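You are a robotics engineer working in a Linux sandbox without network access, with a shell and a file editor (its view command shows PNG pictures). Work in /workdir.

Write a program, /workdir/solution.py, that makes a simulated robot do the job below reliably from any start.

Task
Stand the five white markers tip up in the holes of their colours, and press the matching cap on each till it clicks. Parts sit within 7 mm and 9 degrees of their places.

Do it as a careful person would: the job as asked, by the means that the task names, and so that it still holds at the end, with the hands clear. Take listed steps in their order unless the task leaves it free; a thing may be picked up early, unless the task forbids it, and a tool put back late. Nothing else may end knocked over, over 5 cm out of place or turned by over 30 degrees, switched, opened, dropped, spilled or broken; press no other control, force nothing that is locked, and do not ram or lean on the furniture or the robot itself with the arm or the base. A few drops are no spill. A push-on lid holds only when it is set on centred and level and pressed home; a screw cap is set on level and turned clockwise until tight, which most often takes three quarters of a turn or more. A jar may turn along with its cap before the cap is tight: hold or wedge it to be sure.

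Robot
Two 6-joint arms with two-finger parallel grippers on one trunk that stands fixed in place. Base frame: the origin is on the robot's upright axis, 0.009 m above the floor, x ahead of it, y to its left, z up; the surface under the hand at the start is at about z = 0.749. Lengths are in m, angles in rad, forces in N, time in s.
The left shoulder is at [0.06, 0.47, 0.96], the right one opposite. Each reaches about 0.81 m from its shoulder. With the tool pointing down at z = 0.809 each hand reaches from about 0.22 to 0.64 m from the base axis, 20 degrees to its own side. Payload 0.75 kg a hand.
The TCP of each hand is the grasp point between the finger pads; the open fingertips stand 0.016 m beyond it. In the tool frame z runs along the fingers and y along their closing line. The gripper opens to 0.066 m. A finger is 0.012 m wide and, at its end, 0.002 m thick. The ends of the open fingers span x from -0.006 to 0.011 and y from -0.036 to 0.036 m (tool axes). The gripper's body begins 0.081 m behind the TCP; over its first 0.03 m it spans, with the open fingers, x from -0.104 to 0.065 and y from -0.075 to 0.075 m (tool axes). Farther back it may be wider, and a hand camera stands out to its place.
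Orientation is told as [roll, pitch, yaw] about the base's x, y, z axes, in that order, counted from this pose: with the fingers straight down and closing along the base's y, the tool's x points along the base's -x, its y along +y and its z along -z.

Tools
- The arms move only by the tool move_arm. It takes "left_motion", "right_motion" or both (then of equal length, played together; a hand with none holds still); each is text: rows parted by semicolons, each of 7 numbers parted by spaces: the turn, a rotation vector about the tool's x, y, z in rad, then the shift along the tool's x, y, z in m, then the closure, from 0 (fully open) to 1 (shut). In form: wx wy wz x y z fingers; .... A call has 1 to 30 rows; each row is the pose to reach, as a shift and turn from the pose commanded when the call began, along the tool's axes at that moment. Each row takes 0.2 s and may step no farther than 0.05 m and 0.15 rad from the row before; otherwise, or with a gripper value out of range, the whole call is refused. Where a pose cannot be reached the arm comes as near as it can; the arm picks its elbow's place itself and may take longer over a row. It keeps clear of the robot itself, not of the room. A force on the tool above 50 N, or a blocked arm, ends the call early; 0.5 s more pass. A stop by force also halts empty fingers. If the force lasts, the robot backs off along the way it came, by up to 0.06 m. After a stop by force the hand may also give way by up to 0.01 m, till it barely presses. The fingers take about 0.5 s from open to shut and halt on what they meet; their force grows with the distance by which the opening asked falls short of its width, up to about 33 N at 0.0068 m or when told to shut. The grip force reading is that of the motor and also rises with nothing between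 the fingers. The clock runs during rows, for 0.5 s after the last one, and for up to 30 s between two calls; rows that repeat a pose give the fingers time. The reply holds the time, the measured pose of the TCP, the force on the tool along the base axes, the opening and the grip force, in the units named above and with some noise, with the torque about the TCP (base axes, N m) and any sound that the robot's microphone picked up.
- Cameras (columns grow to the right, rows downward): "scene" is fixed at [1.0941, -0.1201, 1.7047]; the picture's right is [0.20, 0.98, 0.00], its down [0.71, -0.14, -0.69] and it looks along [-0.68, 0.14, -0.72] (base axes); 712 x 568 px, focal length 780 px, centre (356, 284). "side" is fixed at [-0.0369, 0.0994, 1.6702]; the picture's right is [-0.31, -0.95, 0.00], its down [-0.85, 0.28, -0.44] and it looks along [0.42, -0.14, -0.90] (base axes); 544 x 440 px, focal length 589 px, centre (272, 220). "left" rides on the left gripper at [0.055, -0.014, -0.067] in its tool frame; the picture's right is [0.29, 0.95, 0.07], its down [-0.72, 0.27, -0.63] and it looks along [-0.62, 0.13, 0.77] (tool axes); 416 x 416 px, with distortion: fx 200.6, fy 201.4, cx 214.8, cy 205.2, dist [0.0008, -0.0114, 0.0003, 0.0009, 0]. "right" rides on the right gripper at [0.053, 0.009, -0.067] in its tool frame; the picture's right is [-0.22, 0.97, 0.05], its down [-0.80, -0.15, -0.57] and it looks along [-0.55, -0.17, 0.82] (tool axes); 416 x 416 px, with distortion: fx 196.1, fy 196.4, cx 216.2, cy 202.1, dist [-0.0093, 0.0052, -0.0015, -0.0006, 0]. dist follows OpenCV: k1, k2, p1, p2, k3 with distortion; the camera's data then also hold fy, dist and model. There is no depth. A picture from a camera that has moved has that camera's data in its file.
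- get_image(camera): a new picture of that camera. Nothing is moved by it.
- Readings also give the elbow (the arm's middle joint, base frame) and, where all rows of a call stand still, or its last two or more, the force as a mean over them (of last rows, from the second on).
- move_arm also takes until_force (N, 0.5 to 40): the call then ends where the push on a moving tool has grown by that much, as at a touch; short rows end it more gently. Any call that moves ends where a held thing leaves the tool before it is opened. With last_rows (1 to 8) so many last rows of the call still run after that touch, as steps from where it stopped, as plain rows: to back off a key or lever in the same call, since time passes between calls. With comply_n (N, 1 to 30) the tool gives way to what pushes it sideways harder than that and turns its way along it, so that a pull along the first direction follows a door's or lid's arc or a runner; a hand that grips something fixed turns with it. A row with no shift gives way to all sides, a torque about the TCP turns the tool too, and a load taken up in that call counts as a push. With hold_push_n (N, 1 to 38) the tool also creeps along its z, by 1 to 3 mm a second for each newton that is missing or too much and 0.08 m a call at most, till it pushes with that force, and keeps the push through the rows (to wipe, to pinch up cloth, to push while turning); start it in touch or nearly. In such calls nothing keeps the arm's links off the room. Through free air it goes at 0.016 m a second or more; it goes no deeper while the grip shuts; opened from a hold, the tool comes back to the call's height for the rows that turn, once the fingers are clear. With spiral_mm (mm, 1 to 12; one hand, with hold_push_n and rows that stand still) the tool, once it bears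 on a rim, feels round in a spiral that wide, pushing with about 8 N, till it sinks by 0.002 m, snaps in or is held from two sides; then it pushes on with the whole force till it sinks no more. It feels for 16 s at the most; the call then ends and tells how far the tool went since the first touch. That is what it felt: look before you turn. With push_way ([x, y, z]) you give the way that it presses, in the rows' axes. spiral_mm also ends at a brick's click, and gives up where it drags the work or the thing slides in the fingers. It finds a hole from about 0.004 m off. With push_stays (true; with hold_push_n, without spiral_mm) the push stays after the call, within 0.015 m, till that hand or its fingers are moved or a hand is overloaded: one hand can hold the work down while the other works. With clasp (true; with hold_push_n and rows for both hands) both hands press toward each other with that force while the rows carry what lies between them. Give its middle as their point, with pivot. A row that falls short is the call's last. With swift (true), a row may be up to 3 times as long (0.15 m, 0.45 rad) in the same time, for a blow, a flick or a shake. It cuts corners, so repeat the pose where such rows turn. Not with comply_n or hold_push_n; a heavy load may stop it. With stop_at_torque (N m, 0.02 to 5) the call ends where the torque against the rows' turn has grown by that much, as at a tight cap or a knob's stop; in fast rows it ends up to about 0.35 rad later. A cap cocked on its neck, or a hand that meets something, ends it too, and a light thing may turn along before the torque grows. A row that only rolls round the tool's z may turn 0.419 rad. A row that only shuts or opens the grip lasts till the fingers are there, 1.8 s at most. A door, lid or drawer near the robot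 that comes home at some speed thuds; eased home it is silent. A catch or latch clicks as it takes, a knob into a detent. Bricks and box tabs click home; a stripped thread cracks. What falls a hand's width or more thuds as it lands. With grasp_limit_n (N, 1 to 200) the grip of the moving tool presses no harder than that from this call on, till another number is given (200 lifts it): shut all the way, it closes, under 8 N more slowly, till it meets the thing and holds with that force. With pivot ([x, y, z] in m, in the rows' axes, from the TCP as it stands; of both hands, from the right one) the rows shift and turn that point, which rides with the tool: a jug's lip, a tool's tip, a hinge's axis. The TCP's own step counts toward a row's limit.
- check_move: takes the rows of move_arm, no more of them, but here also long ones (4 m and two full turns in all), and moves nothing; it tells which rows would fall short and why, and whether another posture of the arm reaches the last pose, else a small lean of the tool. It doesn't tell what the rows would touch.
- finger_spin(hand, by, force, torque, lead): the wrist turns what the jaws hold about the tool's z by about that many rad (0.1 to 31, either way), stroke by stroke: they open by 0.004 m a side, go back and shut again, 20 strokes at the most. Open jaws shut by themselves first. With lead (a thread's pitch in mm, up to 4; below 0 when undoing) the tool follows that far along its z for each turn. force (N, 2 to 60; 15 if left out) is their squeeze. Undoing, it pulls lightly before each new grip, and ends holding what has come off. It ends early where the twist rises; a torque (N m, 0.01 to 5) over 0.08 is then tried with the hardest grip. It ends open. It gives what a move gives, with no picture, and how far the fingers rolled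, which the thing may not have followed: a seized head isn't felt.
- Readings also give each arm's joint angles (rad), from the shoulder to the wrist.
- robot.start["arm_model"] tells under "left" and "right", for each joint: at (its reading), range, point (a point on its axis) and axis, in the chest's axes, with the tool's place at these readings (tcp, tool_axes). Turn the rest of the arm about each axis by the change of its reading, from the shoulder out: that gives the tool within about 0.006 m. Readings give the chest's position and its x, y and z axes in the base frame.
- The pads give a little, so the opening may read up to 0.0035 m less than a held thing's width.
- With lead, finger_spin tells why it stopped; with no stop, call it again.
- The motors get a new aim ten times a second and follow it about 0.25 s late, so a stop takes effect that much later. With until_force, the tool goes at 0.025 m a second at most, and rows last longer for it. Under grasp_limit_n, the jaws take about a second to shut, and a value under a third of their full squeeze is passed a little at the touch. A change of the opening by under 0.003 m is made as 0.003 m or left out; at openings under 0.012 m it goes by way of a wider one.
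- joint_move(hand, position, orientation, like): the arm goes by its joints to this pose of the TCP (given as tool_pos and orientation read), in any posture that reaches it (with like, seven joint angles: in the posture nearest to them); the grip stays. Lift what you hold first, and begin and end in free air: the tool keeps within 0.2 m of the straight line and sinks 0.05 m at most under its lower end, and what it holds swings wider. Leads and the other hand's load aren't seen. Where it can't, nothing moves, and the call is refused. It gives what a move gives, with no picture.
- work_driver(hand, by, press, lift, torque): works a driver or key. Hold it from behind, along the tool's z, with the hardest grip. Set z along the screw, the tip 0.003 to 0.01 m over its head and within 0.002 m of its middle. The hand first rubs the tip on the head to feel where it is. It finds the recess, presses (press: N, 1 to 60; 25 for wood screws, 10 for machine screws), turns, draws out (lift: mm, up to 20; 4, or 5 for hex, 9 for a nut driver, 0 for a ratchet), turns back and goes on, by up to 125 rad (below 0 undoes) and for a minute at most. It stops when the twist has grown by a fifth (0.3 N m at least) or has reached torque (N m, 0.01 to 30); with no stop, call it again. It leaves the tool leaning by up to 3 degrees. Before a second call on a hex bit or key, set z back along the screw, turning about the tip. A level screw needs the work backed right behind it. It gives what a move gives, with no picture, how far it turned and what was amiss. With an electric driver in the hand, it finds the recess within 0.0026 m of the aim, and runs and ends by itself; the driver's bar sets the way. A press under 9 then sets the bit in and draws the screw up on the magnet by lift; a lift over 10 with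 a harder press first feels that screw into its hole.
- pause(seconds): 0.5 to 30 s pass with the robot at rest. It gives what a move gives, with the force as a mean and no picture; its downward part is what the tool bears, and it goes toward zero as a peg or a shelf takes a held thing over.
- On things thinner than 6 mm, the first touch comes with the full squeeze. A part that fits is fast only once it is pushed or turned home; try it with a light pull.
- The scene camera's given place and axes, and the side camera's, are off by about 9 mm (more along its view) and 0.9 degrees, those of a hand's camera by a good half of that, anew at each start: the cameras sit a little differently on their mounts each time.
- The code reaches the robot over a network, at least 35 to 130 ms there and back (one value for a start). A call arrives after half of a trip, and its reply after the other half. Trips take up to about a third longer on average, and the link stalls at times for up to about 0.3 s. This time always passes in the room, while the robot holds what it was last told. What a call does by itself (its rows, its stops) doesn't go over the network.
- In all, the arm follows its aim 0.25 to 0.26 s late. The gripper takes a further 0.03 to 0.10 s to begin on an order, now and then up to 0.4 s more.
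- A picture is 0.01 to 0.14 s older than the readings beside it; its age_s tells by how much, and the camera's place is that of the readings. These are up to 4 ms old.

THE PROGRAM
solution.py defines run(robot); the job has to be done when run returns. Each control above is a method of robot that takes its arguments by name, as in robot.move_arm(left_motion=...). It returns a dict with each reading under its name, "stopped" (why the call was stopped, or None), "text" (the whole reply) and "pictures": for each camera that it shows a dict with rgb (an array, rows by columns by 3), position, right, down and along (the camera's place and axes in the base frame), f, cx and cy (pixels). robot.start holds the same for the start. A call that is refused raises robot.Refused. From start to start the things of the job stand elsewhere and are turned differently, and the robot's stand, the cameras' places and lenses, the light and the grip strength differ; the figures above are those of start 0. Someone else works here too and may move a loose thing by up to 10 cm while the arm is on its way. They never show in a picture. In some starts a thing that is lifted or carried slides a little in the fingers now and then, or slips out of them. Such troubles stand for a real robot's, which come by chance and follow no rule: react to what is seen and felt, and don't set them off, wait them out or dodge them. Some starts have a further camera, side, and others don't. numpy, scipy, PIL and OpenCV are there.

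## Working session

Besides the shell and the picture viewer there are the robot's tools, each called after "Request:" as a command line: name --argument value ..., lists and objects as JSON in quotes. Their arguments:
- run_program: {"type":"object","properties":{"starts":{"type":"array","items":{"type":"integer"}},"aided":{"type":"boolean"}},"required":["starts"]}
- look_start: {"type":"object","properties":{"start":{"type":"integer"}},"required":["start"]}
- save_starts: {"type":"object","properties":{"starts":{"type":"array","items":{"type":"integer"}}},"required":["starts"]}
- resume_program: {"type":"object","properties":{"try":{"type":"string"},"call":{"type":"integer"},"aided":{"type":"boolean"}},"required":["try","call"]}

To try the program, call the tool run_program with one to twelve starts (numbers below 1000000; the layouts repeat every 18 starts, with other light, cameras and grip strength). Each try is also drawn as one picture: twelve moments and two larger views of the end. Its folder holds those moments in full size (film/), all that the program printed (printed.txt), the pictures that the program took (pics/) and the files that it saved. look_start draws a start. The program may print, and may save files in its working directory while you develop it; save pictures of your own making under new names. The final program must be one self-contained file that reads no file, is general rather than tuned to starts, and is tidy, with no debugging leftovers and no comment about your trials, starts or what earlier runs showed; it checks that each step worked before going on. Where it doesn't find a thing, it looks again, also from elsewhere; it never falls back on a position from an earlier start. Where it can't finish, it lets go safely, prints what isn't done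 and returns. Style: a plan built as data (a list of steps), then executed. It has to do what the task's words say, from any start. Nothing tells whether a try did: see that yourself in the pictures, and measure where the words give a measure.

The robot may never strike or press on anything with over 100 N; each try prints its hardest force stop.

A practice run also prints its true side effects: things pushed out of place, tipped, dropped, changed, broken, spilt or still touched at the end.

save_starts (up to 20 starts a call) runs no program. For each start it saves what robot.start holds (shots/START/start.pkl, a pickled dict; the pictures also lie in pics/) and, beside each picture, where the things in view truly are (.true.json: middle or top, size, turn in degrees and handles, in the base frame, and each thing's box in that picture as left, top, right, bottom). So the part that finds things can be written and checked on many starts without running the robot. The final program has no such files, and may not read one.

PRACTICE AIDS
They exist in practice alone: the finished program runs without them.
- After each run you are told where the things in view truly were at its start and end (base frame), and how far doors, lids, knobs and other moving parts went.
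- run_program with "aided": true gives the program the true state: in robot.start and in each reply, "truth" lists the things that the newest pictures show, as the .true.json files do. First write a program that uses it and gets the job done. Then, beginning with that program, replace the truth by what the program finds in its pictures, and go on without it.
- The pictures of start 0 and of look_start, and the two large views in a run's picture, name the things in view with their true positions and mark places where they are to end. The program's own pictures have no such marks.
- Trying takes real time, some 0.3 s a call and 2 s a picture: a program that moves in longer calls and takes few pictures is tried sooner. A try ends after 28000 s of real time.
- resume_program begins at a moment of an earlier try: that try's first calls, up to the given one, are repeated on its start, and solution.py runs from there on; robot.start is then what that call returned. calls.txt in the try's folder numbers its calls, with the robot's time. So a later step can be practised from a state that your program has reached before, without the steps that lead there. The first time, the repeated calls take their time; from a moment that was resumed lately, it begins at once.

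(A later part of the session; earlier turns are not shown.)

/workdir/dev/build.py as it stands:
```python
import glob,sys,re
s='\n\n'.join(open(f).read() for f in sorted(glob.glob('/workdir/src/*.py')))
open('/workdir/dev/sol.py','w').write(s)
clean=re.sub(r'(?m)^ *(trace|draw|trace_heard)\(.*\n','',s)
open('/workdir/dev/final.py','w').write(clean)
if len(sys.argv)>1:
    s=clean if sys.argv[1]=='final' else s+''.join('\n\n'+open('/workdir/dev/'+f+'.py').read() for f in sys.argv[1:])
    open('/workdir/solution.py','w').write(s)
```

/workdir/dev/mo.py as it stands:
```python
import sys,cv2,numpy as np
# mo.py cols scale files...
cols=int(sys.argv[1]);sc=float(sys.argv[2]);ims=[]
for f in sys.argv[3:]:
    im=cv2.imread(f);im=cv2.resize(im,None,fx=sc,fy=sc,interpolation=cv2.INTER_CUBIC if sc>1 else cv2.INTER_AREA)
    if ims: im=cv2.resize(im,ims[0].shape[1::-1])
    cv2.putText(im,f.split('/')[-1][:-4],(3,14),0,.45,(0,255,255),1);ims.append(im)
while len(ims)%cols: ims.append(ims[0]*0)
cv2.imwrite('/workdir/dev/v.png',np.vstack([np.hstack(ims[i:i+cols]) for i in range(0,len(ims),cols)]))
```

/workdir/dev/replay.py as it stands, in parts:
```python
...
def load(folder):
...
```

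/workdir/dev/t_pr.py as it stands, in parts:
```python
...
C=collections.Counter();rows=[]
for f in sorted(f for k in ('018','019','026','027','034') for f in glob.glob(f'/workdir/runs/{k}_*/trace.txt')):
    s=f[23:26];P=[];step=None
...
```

Request:
run_program --starts '[329,330,331,332,333,334]'

```text
start 329: the program ran to its end; ended at 815 s after 554 calls; force stops 0; side effects: none; picture: runs/035_start329/film.png
truly, at the start (base frame, m): marker stand middle [0.471, 0.019, 0.775], turned -80.0 degrees; red brush marker middle [0.444, -0.109, 0.759], turned -91.0 degrees; orange brush marker middle [0.409, -0.177, 0.759], turned 97.0 degrees; green brush marker middle [0.377, 0.186, 0.759], turned -84.0 degrees; blue brush marker middle [0.424, 0.236, 0.759], turned -95.0 degrees; purple brush marker middle [0.397, 0.066, 0.759], turned -3.0 degrees; red marker cap middle [0.399, -0.067, 0.759], turned 24.0 degrees; orange marker cap middle [0.48, 0.332, 0.759], turned -78.0 degrees; green marker cap middle [0.47, -0.265, 0.759], turned 84.0 degrees; blue marker cap middle [0.321, -0.161, 0.759], turned 104.0 degrees; purple marker cap middle [0.325, 0.08, 0.759], turned 63.0 degrees; white thumb nut middle [0.354, -0.447, 0.782], turned -89.0 degrees; runner cover middle [0.354, -0.449, 0.769], turned -89.0 degrees; refill middle [0.354, -0.444, 0.764], turned -89.0 degrees; cassette middle [0.512, -0.397, 0.76], turned -99.0 degrees; purple runner middle [0.354, -0.449, 0.77], turned -89.0 degrees
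truly, at the end (base frame, m): marker stand middle [0.47, 0.018, 0.775], turned -79.0 degrees; red brush marker middle [0.456, 0.094, 0.823], turned -66.0 degrees; orange brush marker middle [0.464, 0.056, 0.823], turned -79.0 degrees; green brush marker middle [0.471, 0.018, 0.823], turned -80.0 degrees; blue brush marker middle [0.477, -0.02, 0.823], turned -89.0 degrees; purple brush marker middle [0.484, -0.058, 0.823], turned -79.0 degrees; red marker cap middle [0.456, 0.094, 0.873], turned -159.0 degrees; orange marker cap middle [0.464, 0.056, 0.873], turned -171.0 degrees; green marker cap middle [0.471, 0.018, 0.873], turned -169.0 degrees; blue marker cap middle [0.477, -0.02, 0.873], turned -111.0 degrees; purple marker cap middle [0.484, -0.058, 0.873], turned 174.0 degrees; white thumb nut middle [0.354, -0.447, 0.782], turned -89.0 degrees; runner cover middle [0.354, -0.449, 0.769], turned -89.0 degrees; refill middle [0.354, -0.444, 0.764], turned -89.0 degrees; purple runner middle [0.354, -0.449, 0.77], turned -89.0 degrees; cassette middle [0.512, -0.397, 0.76], turned -99.0 degrees
Trying to stand the orange marker in its hole: the right arm fell short (stopped in row 6 (right hand): the held thing left the tool; the commanded pose is now the measured one).
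Trying to stand the orange marker in its hole: the orange marker is no longer where it was.
All five markers stand in their holes, capped.

start 330: the program ran to its end; ended at 553 s after 420 calls; force stops 0; side effects: none; picture: runs/035_start330/film.png
truly, at the start (base frame, m): marker stand middle [0.433, 0.219, 0.791], turned -174.0 degrees; red brush marker middle [0.365, 0.274, 0.773], turned -98.0 degrees; orange brush marker middle [0.395, 0.339, 0.773], turned -92.0 degrees; green brush marker middle [0.403, 0.02, 0.773], turned 90.0 degrees; blue brush marker middle [0.257, 0.135, 0.773], turned -179.0 degrees; purple brush marker middle [0.388, -0.037, 0.773], turned 82.0 degrees; red marker cap middle [0.455, 0.078, 0.773], turned -23.0 degrees; orange marker cap middle [0.306, 0.372, 0.773], turned 86.0 degrees; green marker cap middle [0.383, 0.064, 0.773], turned 70.0 degrees; blue marker cap middle [0.46, 0.391, 0.773], turned 99.0 degrees; purple marker cap middle [0.382, -0.097, 0.773], turned 111.0 degrees; sky blue brush end cap middle [0.493, 0.567, 0.773], turned -1.0 degrees; flower print scrap middle [0.579, 0.401, 0.768], turned -152.0 degrees; slate grey brush end cap middle [0.543, 0.564, 0.773], turned 6.0 degrees; light yellow fine end cap middle [0.636, 0.393, 0.776], turned -142.0 degrees; trial print card middle [0.622, 0.452, 0.769], turned -16.0 degrees
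truly, at the end (base frame, m): marker stand middle [0.433, 0.219, 0.791], turned -174.0 degrees; red brush marker middle [0.512, 0.227, 0.841], turned -173.0 degrees; orange brush marker middle [0.472, 0.222, 0.841], turned -174.0 degrees; green brush marker middle [0.432, 0.218, 0.84], turned -174.0 degrees; blue brush marker middle [0.392, 0.214, 0.84], turned -172.0 degrees; purple brush marker middle [0.353, 0.212, 0.839], turned -178.0 degrees; red marker cap middle [0.511, 0.227, 0.893], turned 57.0 degrees; orange marker cap middle [0.472, 0.222, 0.893], turned 97.0 degrees; green marker cap middle [0.432, 0.218, 0.892], turned 96.0 degrees; blue marker cap middle [0.392, 0.214, 0.892], turned 76.0 degrees; purple marker cap middle [0.352, 0.212, 0.891], turned -75.0 degrees; white thumb nut middle [0.371, -0.326, 0.797], turned -64.0 degrees; runner cover middle [0.371, -0.328, 0.783], turned -64.0 degrees; refill middle [0.369, -0.323, 0.778], turned -64.0 degrees; purple runner middle [0.371, -0.328, 0.785], turned -64.0 degrees; cassette middle [0.49, -0.302, 0.774], turned -110.0 degrees
truly, parts that move: tape runner roller turns from 0 (shut) to 360 (open) degrees: 0 at the start, 0 to 0 on the way, 0 at the end
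All five markers stand in their holes, capped.

start 331: the program ran to its end; ended at 628 s after 495 calls; force stops 0; side effects: none; picture: runs/035_start331/film.png
truly, at the start (base frame, m): marker stand middle [0.495, 0.025, 0.792], turned -91.0 degrees; red brush marker middle [0.305, -0.007, 0.774], turned 10.0 degrees; orange brush marker middle [0.345, 0.162, 0.774], turned -100.0 degrees; green brush marker middle [0.388, 0.116, 0.774], turned -74.0 degrees; blue brush marker middle [0.354, -0.221, 0.774], turned -103.0 degrees; purple brush marker middle [0.429, -0.163, 0.774], turned 99.0 degrees; red marker cap middle [0.34, 0.237, 0.774], turned 73.0 degrees; orange marker cap middle [0.368, -0.064, 0.774], turned -149.0 degrees; green marker cap middle [0.31, -0.112, 0.774], turned -83.0 degrees; blue marker cap middle [0.37, -0.307, 0.774], turned -147.0 degrees; purple marker cap middle [0.506, 0.156, 0.776], turned -178.0 degrees; flower print scrap middle [0.598, 0.238, 0.769], turned -151.0 degrees; sky blue brush end cap middle [0.524, 0.417, 0.774], turned -1.0 degrees; light yellow fine end cap middle [0.655, 0.23, 0.777], turned -142.0 degrees; trial print card middle [0.641, 0.289, 0.77], turned -16.0 degrees; slate grey brush end cap middle [0.574, 0.414, 0.774], turned 6.0 degrees
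truly, at the end (base frame, m): marker stand middle [0.495, 0.025, 0.792], turned -91.0 degrees; red brush marker middle [0.495, 0.104, 0.841], turned -91.0 degrees; orange brush marker middle [0.493, 0.065, 0.841], turned -92.0 degrees; green brush marker middle [0.493, 0.026, 0.841], turned -91.0 degrees; blue brush marker middle [0.493, -0.015, 0.841], turned -87.0 degrees; purple brush marker middle [0.492, -0.055, 0.841], turned -91.0 degrees; red marker cap middle [0.493, 0.104, 0.893], turned 162.0 degrees; orange marker cap middle [0.492, 0.065, 0.893], turned -161.0 degrees; green marker cap middle [0.491, 0.025, 0.893], turned 180.0 degrees; blue marker cap middle [0.491, -0.015, 0.893], turned -165.0 degrees; purple marker cap middle [0.49, -0.055, 0.893], turned 145.0 degrees; white thumb nut middle [0.396, -0.459, 0.795], turned -124.0 degrees; runner cover middle [0.395, -0.461, 0.783], turned -124.0 degrees; refill middle [0.397, -0.457, 0.778], turned -124.0 degrees; purple runner middle [0.395, -0.461, 0.784], turned -124.0 degrees; cassette middle [0.494, -0.448, 0.775], turned -129.0 degrees
truly, parts that move: tape runner roller turns from 0 (shut) to 360 (open) degrees: -0 at the start, -0 to -0 on the way, -0 at the end
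All five markers stand in their holes, capped.

start 332: the program ran to its end; ended at 684 s after 510 calls; force stops 0; side effects: none; picture: runs/035_start332/film.png
truly, at the start (base frame, m): marker stand middle [0.451, -0.152, 0.784], turned -92.0 degrees; red brush marker middle [0.44, -0.013, 0.768], turned 84.0 degrees; orange brush marker middle [0.404, 0.106, 0.768], turned -64.0 degrees; green brush marker middle [0.4, -0.353, 0.768], turned -105.0 degrees; blue brush marker middle [0.346, -0.109, 0.768], turned 162.0 degrees; purple brush marker middle [0.396, -0.298, 0.768], turned 93.0 degrees; red marker cap middle [0.304, 0.061, 0.768], turned -155.0 degrees; orange marker cap middle [0.315, -0.264, 0.768], turned 145.0 degrees; green marker cap middle [0.308, -0.2, 0.768], turned 18.0 degrees; blue marker cap middle [0.383, -0.217, 0.768], turned -97.0 degrees; purple marker cap middle [0.398, -0.141, 0.768], turned -91.0 degrees; flower print scrap middle [0.617, 0.077, 0.763], turned -158.0 degrees; sky blue brush end cap middle [0.563, 0.264, 0.768], turned -7.0 degrees; light yellow fine end cap middle [0.674, 0.062, 0.77], turned -148.0 degrees; slate grey brush end cap middle [0.613, 0.255, 0.768], turned 0.0 degrees; trial print card middle [0.666, 0.123, 0.763], turned -22.0 degrees
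truly, at the end (base frame, m): marker stand middle [0.448, -0.153, 0.784], turned -92.0 degrees; red brush marker middle [0.451, -0.075, 0.832], turned -109.0 degrees; orange brush marker middle [0.451, -0.114, 0.832], turned -92.0 degrees; green brush marker middle [0.449, -0.153, 0.832], turned -92.0 degrees; blue brush marker middle [0.447, -0.191, 0.832], turned -91.0 degrees; purple brush marker middle [0.446, -0.231, 0.832], turned -95.0 degrees; red marker cap middle [0.451, -0.075, 0.883], turned 176.0 degrees; orange marker cap middle [0.451, -0.114, 0.883], turned 145.0 degrees; green marker cap middle [0.449, -0.153, 0.883], turned 158.0 degrees; blue marker cap middle [0.447, -0.191, 0.883], turned 177.0 degrees; purple marker cap middle [0.446, -0.231, 0.883], turned -128.0 degrees; white thumb nut middle [0.281, -0.648, 0.789], turned -40.0 degrees; cassette middle [0.454, -0.591, 0.769], turned -145.0 degrees; runner cover middle [0.283, -0.65, 0.777], turned -40.0 degrees; refill middle [0.279, -0.647, 0.772], turned -40.0 degrees; purple runner middle [0.283, -0.65, 0.778], turned -40.0 degrees
truly, parts that move: tape runner roller turns from 0 (shut) to 360 (open) degrees: 0 at the start, 0 to 0 on the way, 0 at the end
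All five markers stand in their holes, capped.

start 333: the program ran to its end; ended at 703 s after 536 calls; force stops 0; side effects: none; picture: runs/035_start333/film.png
truly, at the start (base frame, m): marker stand middle [0.47, 0.188, 0.788], turned -82.0 degrees; red brush marker middle [0.41, -0.025, 0.772], turned 82.0 degrees; orange brush marker middle [0.406, 0.014, 0.772], turned -92.0 degrees; green brush marker middle [0.397, 0.354, 0.772], turned -79.0 degrees; blue brush marker middle [0.395, 0.411, 0.772], turned -76.0 degrees; purple brush marker middle [0.339, 0.197, 0.772], turned -31.0 degrees; red marker cap middle [0.371, -0.091, 0.772], turned 63.0 degrees; orange marker cap middle [0.283, 0.331, 0.772], turned 33.0 degrees; green marker cap middle [0.351, 0.084, 0.772], turned -103.0 degrees; blue marker cap middle [0.399, 0.222, 0.772], turned -105.0 degrees; purple marker cap middle [0.412, 0.08, 0.772], turned 111.0 degrees; white thumb nut middle [0.422, -0.265, 0.794], turned -123.0 degrees; runner cover middle [0.421, -0.267, 0.781], turned -123.0 degrees; refill middle [0.423, -0.263, 0.776], turned -123.0 degrees; purple runner middle [0.421, -0.267, 0.783], turned -123.0 degrees; flower print scrap middle [0.597, 0.43, 0.767], turned -148.0 degrees
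truly, at the end (base frame, m): marker stand middle [0.466, 0.19, 0.788], turned -83.0 degrees; red brush marker middle [0.456, 0.268, 0.836], turned -78.0 degrees; orange brush marker middle [0.462, 0.229, 0.836], turned -83.0 degrees; green brush marker middle [0.467, 0.19, 0.836], turned -82.0 degrees; blue brush marker middle [0.472, 0.152, 0.836], turned -83.0 degrees; purple brush marker middle [0.477, 0.113, 0.836], turned -81.0 degrees; red marker cap middle [0.456, 0.268, 0.887], turned -172.0 degrees; orange marker cap middle [0.462, 0.229, 0.887], turned -171.0 degrees; green marker cap middle [0.467, 0.19, 0.887], turned 155.0 degrees; blue marker cap middle [0.472, 0.152, 0.887], turned -173.0 degrees; purple marker cap middle [0.477, 0.113, 0.887], turned -125.0 degrees; white thumb nut middle [0.422, -0.265, 0.794], turned -123.0 degrees; runner cover middle [0.421, -0.267, 0.781], turned -123.0 degrees; refill middle [0.423, -0.263, 0.776], turned -123.0 degrees; purple runner middle [0.421, -0.267, 0.783], turned -123.0 degrees; flower print scrap middle [0.597, 0.43, 0.767], turned -148.0 degrees
truly, parts that move: tape runner roller turns from 0 (shut) to 360 (open) degrees: 0 at the start, 0 to 0 on the way, 0 at the end
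Trying to put the blue cap on: something is in the way of the left hand.
All five markers stand in their holes, capped.

start 334: the program ran to its end; ended at 740 s after 579 calls; force stops 0; side effects: none; picture: runs/035_start334/film.png
truly, at the start (base frame, m): marker stand middle [0.336, 0.198, 0.771], turned -82.0 degrees; red brush marker middle [0.258, 0.382, 0.755], turned 96.0 degrees; orange brush marker middle [0.3, 0.335, 0.755], turned -94.0 degrees; green brush marker middle [0.334, 0.007, 0.755], turned -76.0 degrees; blue brush marker middle [0.342, 0.056, 0.755], turned 104.0 degrees; purple brush marker middle [0.235, 0.218, 0.755], turned -170.0 degrees; red marker cap middle [0.21, 0.039, 0.755], turned 140.0 degrees; orange marker cap middle [0.285, 0.109, 0.755], turned -97.0 degrees; green marker cap middle [0.279, 0.496, 0.755], turned -169.0 degrees; blue marker cap middle [0.325, -0.056, 0.755], turned 2.0 degrees; purple marker cap middle [0.244, -0.082, 0.755], turned 118.0 degrees; flower print scrap middle [0.472, 0.451, 0.75], turned -147.0 degrees; cassette middle [0.415, -0.322, 0.756], turned -43.0 degrees; light yellow fine end cap middle [0.53, 0.447, 0.758], turned -138.0 degrees; white thumb nut middle [0.259, -0.319, 0.778], turned -69.0 degrees; trial print card middle [0.511, 0.505, 0.751], turned -12.0 degrees
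truly, at the end (base frame, m): marker stand middle [0.337, 0.198, 0.771], turned -83.0 degrees; red brush marker middle [0.328, 0.276, 0.819], turned 116.0 degrees; orange brush marker middle [0.332, 0.237, 0.819], turned 117.0 degrees; green brush marker middle [0.338, 0.198, 0.819], turned 119.0 degrees; blue brush marker middle [0.343, 0.16, 0.819], turned 117.0 degrees; purple brush marker middle [0.347, 0.122, 0.819], turned -50.0 degrees; red marker cap middle [0.328, 0.276, 0.871], turned -153.0 degrees; orange marker cap middle [0.332, 0.237, 0.871], turned 173.0 degrees; green marker cap middle [0.338, 0.198, 0.871], turned 90.0 degrees; blue marker cap middle [0.343, 0.16, 0.871], turned -153.0 degrees; purple marker cap middle [0.347, 0.122, 0.871], turned -164.0 degrees; white thumb nut middle [0.259, -0.319, 0.778], turned -69.0 degrees; runner cover middle [0.26, -0.321, 0.765], turned -69.0 degrees; refill middle [0.258, -0.316, 0.76], turned -69.0 degrees; flower print scrap middle [0.472, 0.451, 0.75], turned -147.0 degrees; purple runner middle [0.26, -0.321, 0.766], turned -69.0 degrees
truly, parts that move: tape runner roller turns from 0 (shut) to 360 (open) degrees: 0 at the start, 0 to 0 on the way, 0 at the end
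Trying to put the green cap on: the green cap is no longer where it was.
All five markers stand in their holes, capped.
```

```bash
cd /workdir && sed "s/('018','019','026','027','034')/('035',)/" dev/t_pr.py > dev/t_pr2.py && python dev/t_pr2.py 2>/dev/null; grep -n -B14 -A12 "in the way" runs/035_start333/trace.txt | cut -c1-260 | head -80
```

```text
[(1, 23), (2, 7)]
-1.5 1 1.0
-1 5 0.6
-0.5 9 0.8888888888888888
0 6 0.8333333333333334
0.5 5 0.8
1 2 0.5
all probes
-3.5 1 1.0
-1.5 2 1.0
-1.0 5 0.6
-0.5 10 0.9
0.0 6 0.83
0.5 9 0.89
1.0 2 0.5
1.5 2 0.5
first read x -0.09000000000000001 0.8971621926942754 y -0.18000000000000002 1.3327665461987959
y -2.0 2 1.0
y -1.5 2 1.0
y -1.0 1 1.0
y -0.5 2 0.5
y 0.0 3 1.0
y 0.5 3 1.0
y 1.0 3 0.67
y 1.5 2 0.5
193-400 coax [ -0.3  -0.7 107.5]
194-401 STEP press the green cap till it clicks
195-403 covered 1.000
196-405 press 4 [ 0.2  0.4 -0.2] [-1.1  1.2  6. ]
197-406 press 8 [ 0.8  0.3 -0.4] [-0.6  0.6 12.5]
198-407 HEARD heard: snap
199-407 press 12 [ 0.4  0.1 -1.5] [-1.   0.6 13.8]
200-410 STEP put the blue cap on
201-412 stand [ 0. -0.  0.] [0.75, 0.47]
202-412 plan blue cap -0.202 right (0.019, 0.15, 0, 0, 0.024) [1.0, 0.85, 0.72, 0.45, 0.37, 0.2] ('left', (0.017, 0.6, -0.35, 0, 0.02), array([387. , 226.6, 768.1]))
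203-414 take blue cap [-0.  -1.3  0. ] 1.000
204-414 ends blue cap 31.863
205-416 take blue cap [-0.5 -1.   0.2] 1.000
206-416 ends blue cap 37.935
207:418 FAILED put the blue cap on something is in the way of the left hand
208-419 STEP put the blue cap on
209-421 stand [-0.  0.  0.] [0.76, 0.62]
210-421 plan blue cap -0.202 right (0.019, 0.15, 0, 0, 0.024) [1.0, 0.85, 0.72, 0.45, 0.37, 0.2] ('left', (0.017, 0.6, -0.35, 0, 0.02), array([387. , 226.6, 768.1]))
211-423 take blue cap [ 0.1  0.6 -0. ] 1.000
212-423 ends blue cap 35.795
213-426 take blue cap [-0.4  0.   0.1] 1.000
214-426 ends blue cap 40.509
215-431 gripped 0.015 [-0.5 -0.4  3.5] [ 1.  -0.4 14.9] [15.  -0.5 24.9] [-46.6   0.3 -33.3]
216-433 load 0.015 [ 15.2   0.1  24.9 -35.6] [ 14.2   0.1  26.2 -40.8] [ 15.2   0.1  24.9 -35.6] [0.86, 0.86] 1.731
217-439 plan blue cap 1.000 left (0.019, 0.42, 0, 0, 0.024) [1.0, 0.85, 0.72, 0.45, 0.37, 0.2] None
218-441 take blue cap [ 0.2 -0.9  0.3] 1.000
219-441 ends blue cap 39.518
```

```bash
cd /workdir && cat src/l_run.py; ls runs/035_start333 | head -20; ls runs/035_start333/film
```

```text
# ---------------------------------------------------------------- the plan

# A step is due whenever the parts that it needs are in the states that it names.
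Step = namedtuple('Step', 'stage task action parts needs tries once', defaults=((), (), 6, False))


def build_plan(world):
    """The job as a list of steps; the holes that are hardest to get at between other markers come first."""
    def find(stage, part):
        return Step(stage, f'find the {part.name}', search, (part,), ((part, 'lost'),), tries=3)

    colours = sorted(COLOURS, key=lambda colour: max(working_options(world, world.markers[colour], COLOURS).values()))
    markers, caps = ([parts[colour] for colour in colours] for parts in (world.markers, world.caps))
    plan = [find(1, part)._replace(tries=1) for part in world.parts]
    for part in markers[1:] + caps:
        plan += [Step(1, f'keep the {part.name} within reach', keep_in_reach, (part,), ((part, 'lying'),), once=True)]
    for marker in markers:
        plan += [find(2, marker),
                 Step(2, f'stand the {marker.name} in its hole', stand_marker, (marker,), ((marker, 'lying'),))]
    for marker, cap in zip(markers, caps):
        plan += [find(3, cap),
                 Step(3, f'put the {cap.name} on', put_cap_on, (cap,), ((cap, 'lying'), (marker, 'placed'))),
                 Step(3, f'press the {cap.name} till it clicks', press_cap, (cap,), ((cap, 'placed'),))]
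    return plan


def attempt(world, task, action, *parts):
    try:
        action(world, *parts)
    except (StepFailed, world.robot.Refused, np.linalg.LinAlgError) as trouble:
        print(f'Trying to {task}: {trouble}.')
        trace('FAILED', task, trouble)
        return False
    return True


def execute(world, plan):
    """Work through the stages in order. A step that fails twice waits for the rest of its stage."""
    failures, finished = Counter(), set()
    while due := [step for step in plan if step not in finished and failures[step] < step.tries
                  and all(part.state == state for part, state in step.needs)]:
        step = min(due, key=lambda step: (step.stage, failures[step] // 2))
        trace('STEP', step.task)
        if attempt(world, step.task, step.action, *step.parts):
            if step.once:
                finished.add(step)
            continue
        failures[step] += 1
        if not any(attempt(world, 'get the hands free', recover) for _ in range(3)):
            break


def clear_hand(world, arm):
    """Set down what the hand still holds, right below it, and bring the arm to rest."""
    if arm.load:
        balls = spine(world, arm.load, arm.tool @ arm.grasp)
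        lift = (balls[:, 2] - balls[:, 3]).min() - world.table
        try:
            arm.glide(shifted(arm.tool, -lift * Z))
        finally:
            let_go(arm, arm.hold.opening, 'lost')
    withdraw(world, arm)
    park(world, arm)


def run(robot):
    world = World(robot)
    execute(world, [Step(0, 'survey the table', survey, once=True)])
    if world.calibrated:
        execute(world, build_plan(world))
    for arm in world.arms:
        attempt(world, f'take the {arm.side} hand clear', clear_hand, arm)
    left = [part.name for part in world.parts if part.state != ('home' if part.kind == 'cap' else 'placed')]
    print(f'Not in place: {", ".join(left)}.' if left else 'All five markers stand in their holes, capped.')
calls.txt
d0070_red_marker.jpg
d0077_red_marker.jpg
d0084_red_marker.jpg
d0089_red_marker.jpg
d0092_red_marker.jpg
d0099_red_marker.jpg
d0105_orange_marker.jpg
d0108_orange_marker.jpg
d0114_orange_marker.jpg
d0124_orange_marker.jpg
d0126_orange_marker.jpg
d0135_orange_marker.jpg
d0140_orange_marker.jpg
d0143_orange_marker.jpg
d0156_orange_marker.jpg
d0161_green_marker.jpg
d0165_green_marker.jpg
d0172_green_marker.jpg
d0176_green_marker.jpg
00_0s.png
01_32s.png
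02_70s.png
03_126s.png
04_168s.png
05_227s.png
06_296s.png
07_380s.png
08_502s.png
09_562s.png
10_620s.png
11_703s.png
```

```bash
cd /workdir && sed -n 412,434p runs/035_start333/calls.txt | cut -c1-330; ls runs/035_start333 | grep -E "d04[123]"; cat dev/rec.py | head -60
```

```text
412 549.0 s get_image
413 553.6 s move_arm
414 553.7 s get_image
415 555.9 s move_arm
416 555.9 s get_image
417 557.3 s move_arm
418 558.1 s move_arm
419 561.5 s move_arm
420 561.5 s get_image
421 561.6 s get_image
422 562.9 s move_arm
423 562.9 s get_image
424 565.5 s move_arm
425 566.6 s move_arm
426 566.7 s get_image
427 568.3 s move_arm
428 569.5 s move_arm
429 570.2 s move_arm
430 571.2 s move_arm
431 572.3 s move_arm
432 574.1 s move_arm
433 574.1 s get_image
434 576.2 s move_arm
d0414_blue_cap.jpg
d0416_blue_cap.jpg
d0423_blue_cap.jpg
d0426_blue_cap.jpg
d0433_blue_cap.jpg
import pickle as _pk, time as _time


class Recorder:
    def __init__(s, robot):
        s.r = robot; s.start = robot.start; s.Refused = robot.Refused
        s.f = open('rec.pkl', 'wb'); _pk.dump(robot.start, s.f); s.n = 0; s.last = robot.start

    def __getattr__(s, name):
        def call(**kw):
            rep = getattr(s.r, name)(**kw); s.n += 1
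            lean = dict(rep); lean['pictures'] = {c: {k: v for k, v in p.items() if k != 'rgb'} for c, p in rep.get('pictures', {}).items()}
            _pk.dump((name, kw, lean), s.f); s.f.flush()
            if 'time' in rep: s.last = rep
            return rep
        return call


np.set_printoptions(precision=1, suppress=True, linewidth=250, legacy='1.25')
_LOG = {}


def trace(*a):
    if 'f' not in _LOG: _LOG['f'] = open('trace.txt', 'w')
    print(getattr(_LOG.get('r'), 'n', ''), *[f'{v:.3f}' if isinstance(v, float) else ([round(float(x), 2) if isinstance(x, float) else x for x in v] if isinstance(v, list) else v) for v in a], file=_LOG['f'], flush=True)


def draw(picture, thing, pose, world):
    im = cv2.resize(np.clip(picture.rgb[..., ::-1] * 190, 0, 255).astype(np.uint8), None, fx=2, fy=2)
    for c in cv2.findContours(picture.hidden, cv2.RETR_LIST, cv2.CHAIN_APPROX_SIMPLE)[0]: cv2.polylines(im, [c * 2], True, (0, 160, 160))
    for patch, _ in thing.patches:
        b = picture.outline(carry(pose, patch.points * world.scale), patch)
        if b is not None:
            for u in picture.project(b[0]): cv2.circle(im, tuple(int(round(v * 2 + .5)) for v in u), 1, (255, 255, 0), -1)
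    cv2.imwrite(f"d{getattr(_LOG.get('r'), 'n', 0):04d}_{thing.name.replace(' ', '_')}.jpg", im)


def trace_heard(reply):
    for l in reply['text'].split('\n'):
        if 'heard' in l: trace('HEARD', l)
```

```bash
cd /workdir && python - <<'EOF'
import pickle,numpy as np
f=open('runs/035_start333/rec.pkl','rb');pickle.load(f);n=0
while True:
    try: name,kw,r=pickle.load(f)
    except EOFError: break
    n+=1
    if 413<=n<=433 and name=='move_arm': print(n,r['left_tool_pos'],r['left_orientation'],r['left_contact_force'],r['left_moment'],r['left_gripper_width'])
EOF
python dev/mo.py 2 0.7 runs/035_start333/d0416_blue_cap.jpg runs/035_start333/d0426_blue_cap.jpg runs/035_start333/film/09_562s.png runs/035_start333/film/11_703s.png
```

```text
413 [0.3946, 0.216, 0.8451] [0.424, 0.592, -1.623] [-1.9, 3.6, 0.5] [-0.05, -0.02, -0.08] 0.0203
415 [0.3967, 0.215, 0.8014] [0.422, 0.586, -1.585] [-2.5, 3.3, 2.2] [0.1, -0.01, 0.07] 0.0203
417 [0.3966, 0.2136, 0.7956] [0.436, 0.588, -1.618] [-2.5, 0.9, 17.0] [0.12, 0.1, 0.08] 0.0198
418 [0.3968, 0.2135, 0.7955] [0.438, 0.592, -1.622] [-6.4, 3.2, 24.3] [0.19, 0.21, 0.06] 0.0199
419 [0.3867, 0.2007, 0.8422] [0.442, 0.59, -1.616] [0.5, -0.7, -3.1] [-0.09, 0.0, -0.07] 0.0203
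422 [0.3947, 0.2144, 0.8423] [0.426, 0.581, -1.618] [2.8, -4.4, -2.2] [0.09, 0.03, 0.13] 0.0203
424 [0.3938, 0.2158, 0.7978] [0.417, 0.582, -1.63] [1.1, -1.0, 1.4] [0.07, 0.02, 0.09] 0.0203
425 [0.3942, 0.2153, 0.8019] [0.417, 0.587, -1.646] [2.6, -3.7, -3.1] [-0.08, -0.02, 0.03] 0.0203
427 [0.3934, 0.2143, 0.7841] [0.421, 0.583, -1.634] [-2.9, 4.6, 4.6] [0.05, 0.07, 0.06] 0.0203
428 [0.395, 0.2123, 0.7864] [0.424, 0.581, -1.635] [-0.7, 0.6, -3.5] [-0.08, -0.01, -0.05] 0.0203
429 [0.3949, 0.2136, 0.7878] [0.428, 0.576, -1.632] [3.1, -4.5, -3.2] [0.1, 0.03, 0.1] 0.0203
430 [0.3947, 0.2148, 0.7853] [0.415, 0.585, -1.635] [-3.6, 3.0, 2.4] [-0.07, -0.04, -0.03] 0.0203
431 [0.395, 0.2149, 0.7854] [0.417, 0.586, -1.635] [-0.5, -0.4, 3.5] [0.08, 0.05, 0.11] 0.0154
432 [0.3952, 0.2147, 0.8424] [0.419, 0.591, -1.632] [-0.1, 0.4, -3.1] [-0.08, -0.06, -0.06] 0.0154
```

View /workdir/dev/v.png

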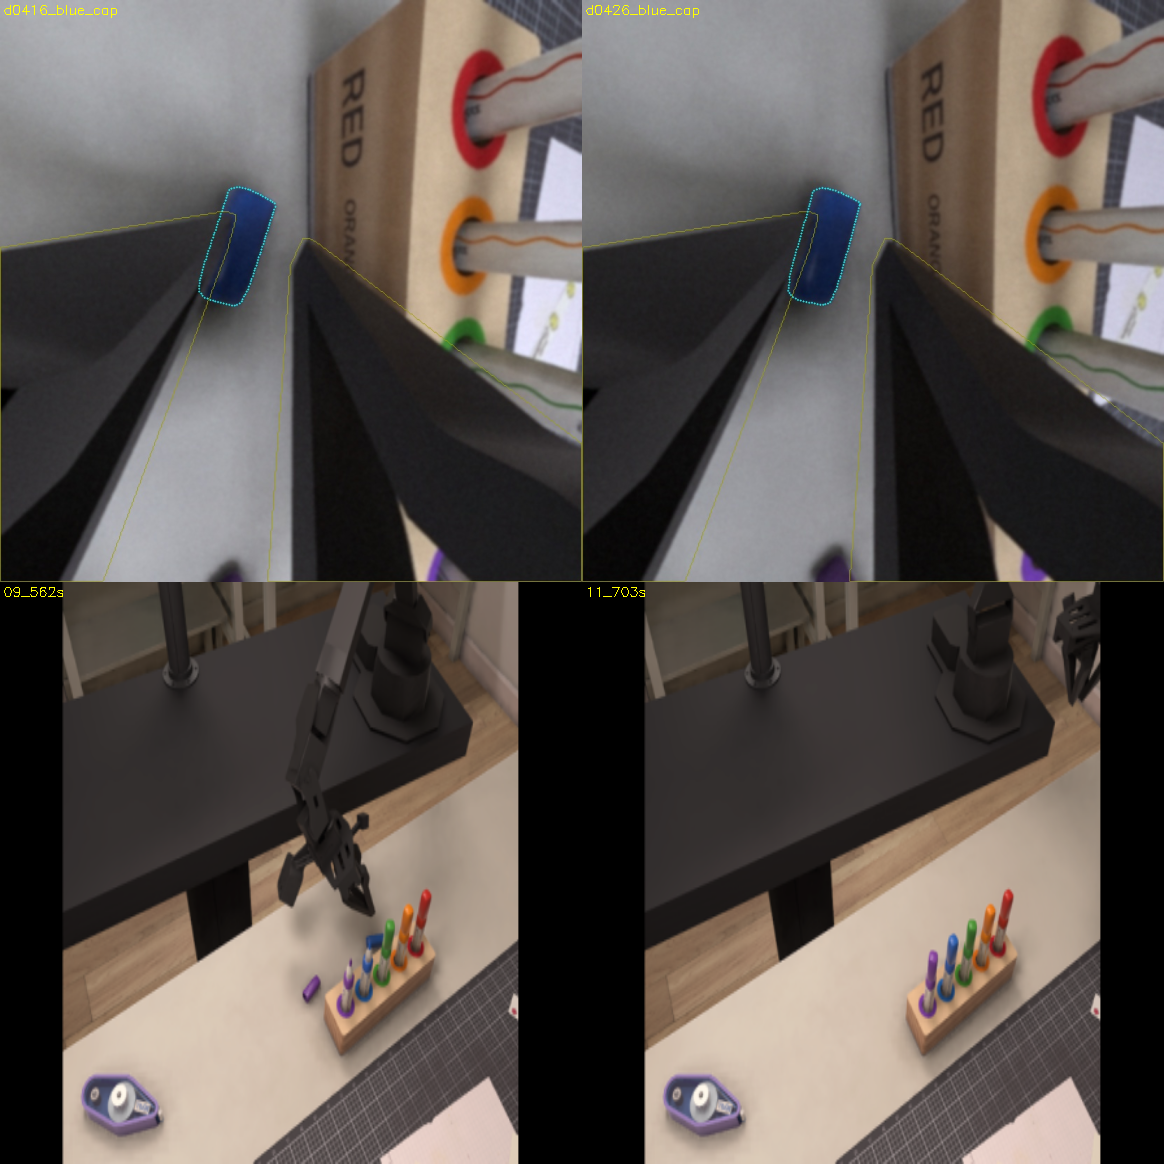

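```bash
cd /workdir && python dev/build.py final && cp dev/final.py dev/final2.py && cp -r src src_final2 && cmp solution.py dev/final2.py && python dev/lint.py | grep -v shadows; awk 'length>120' solution.py; grep -nE "trace|draw\(|open\(|pickle|truth|imwrite" solution.py; wc -l solution.py; head -30 solution.py
```

```text
unused globals set()
unused attrs {'__init__'}
1818:def withdraw(world, arm):
1840:        withdraw(world, arm)
1907:    withdraw(world, arm)
1919 solution.py
"""Stand five markers tip up in the holes of their colours and press their caps on.

The arms first look over the table, which locates the parts and calibrates joints, cameras and
fingertips. Each part is then taken with a tilted hand, its lower end toward the hand camera, so
that the camera sees both the part and its goal while the part is brought in.

Poses are 4 x 4 matrices in the base frame. A part's origin is at the end that is to point down
(a marker's butt, a cap's mouth) and its z runs along it. A twist is (turn, shift).
"""
import copy
import itertools
import re
from collections import Counter, namedtuple

import cv2
import numpy as np
from scipy import ndimage
from scipy.spatial import ConvexHull
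from scipy.spatial.transform import Rotation

X, Y, Z = np.eye(3)


class StepFailed(Exception):
    """A step did not have the effect that it should have."""


# ---------------------------------------------------------------- geometry

def rot(turn):
```

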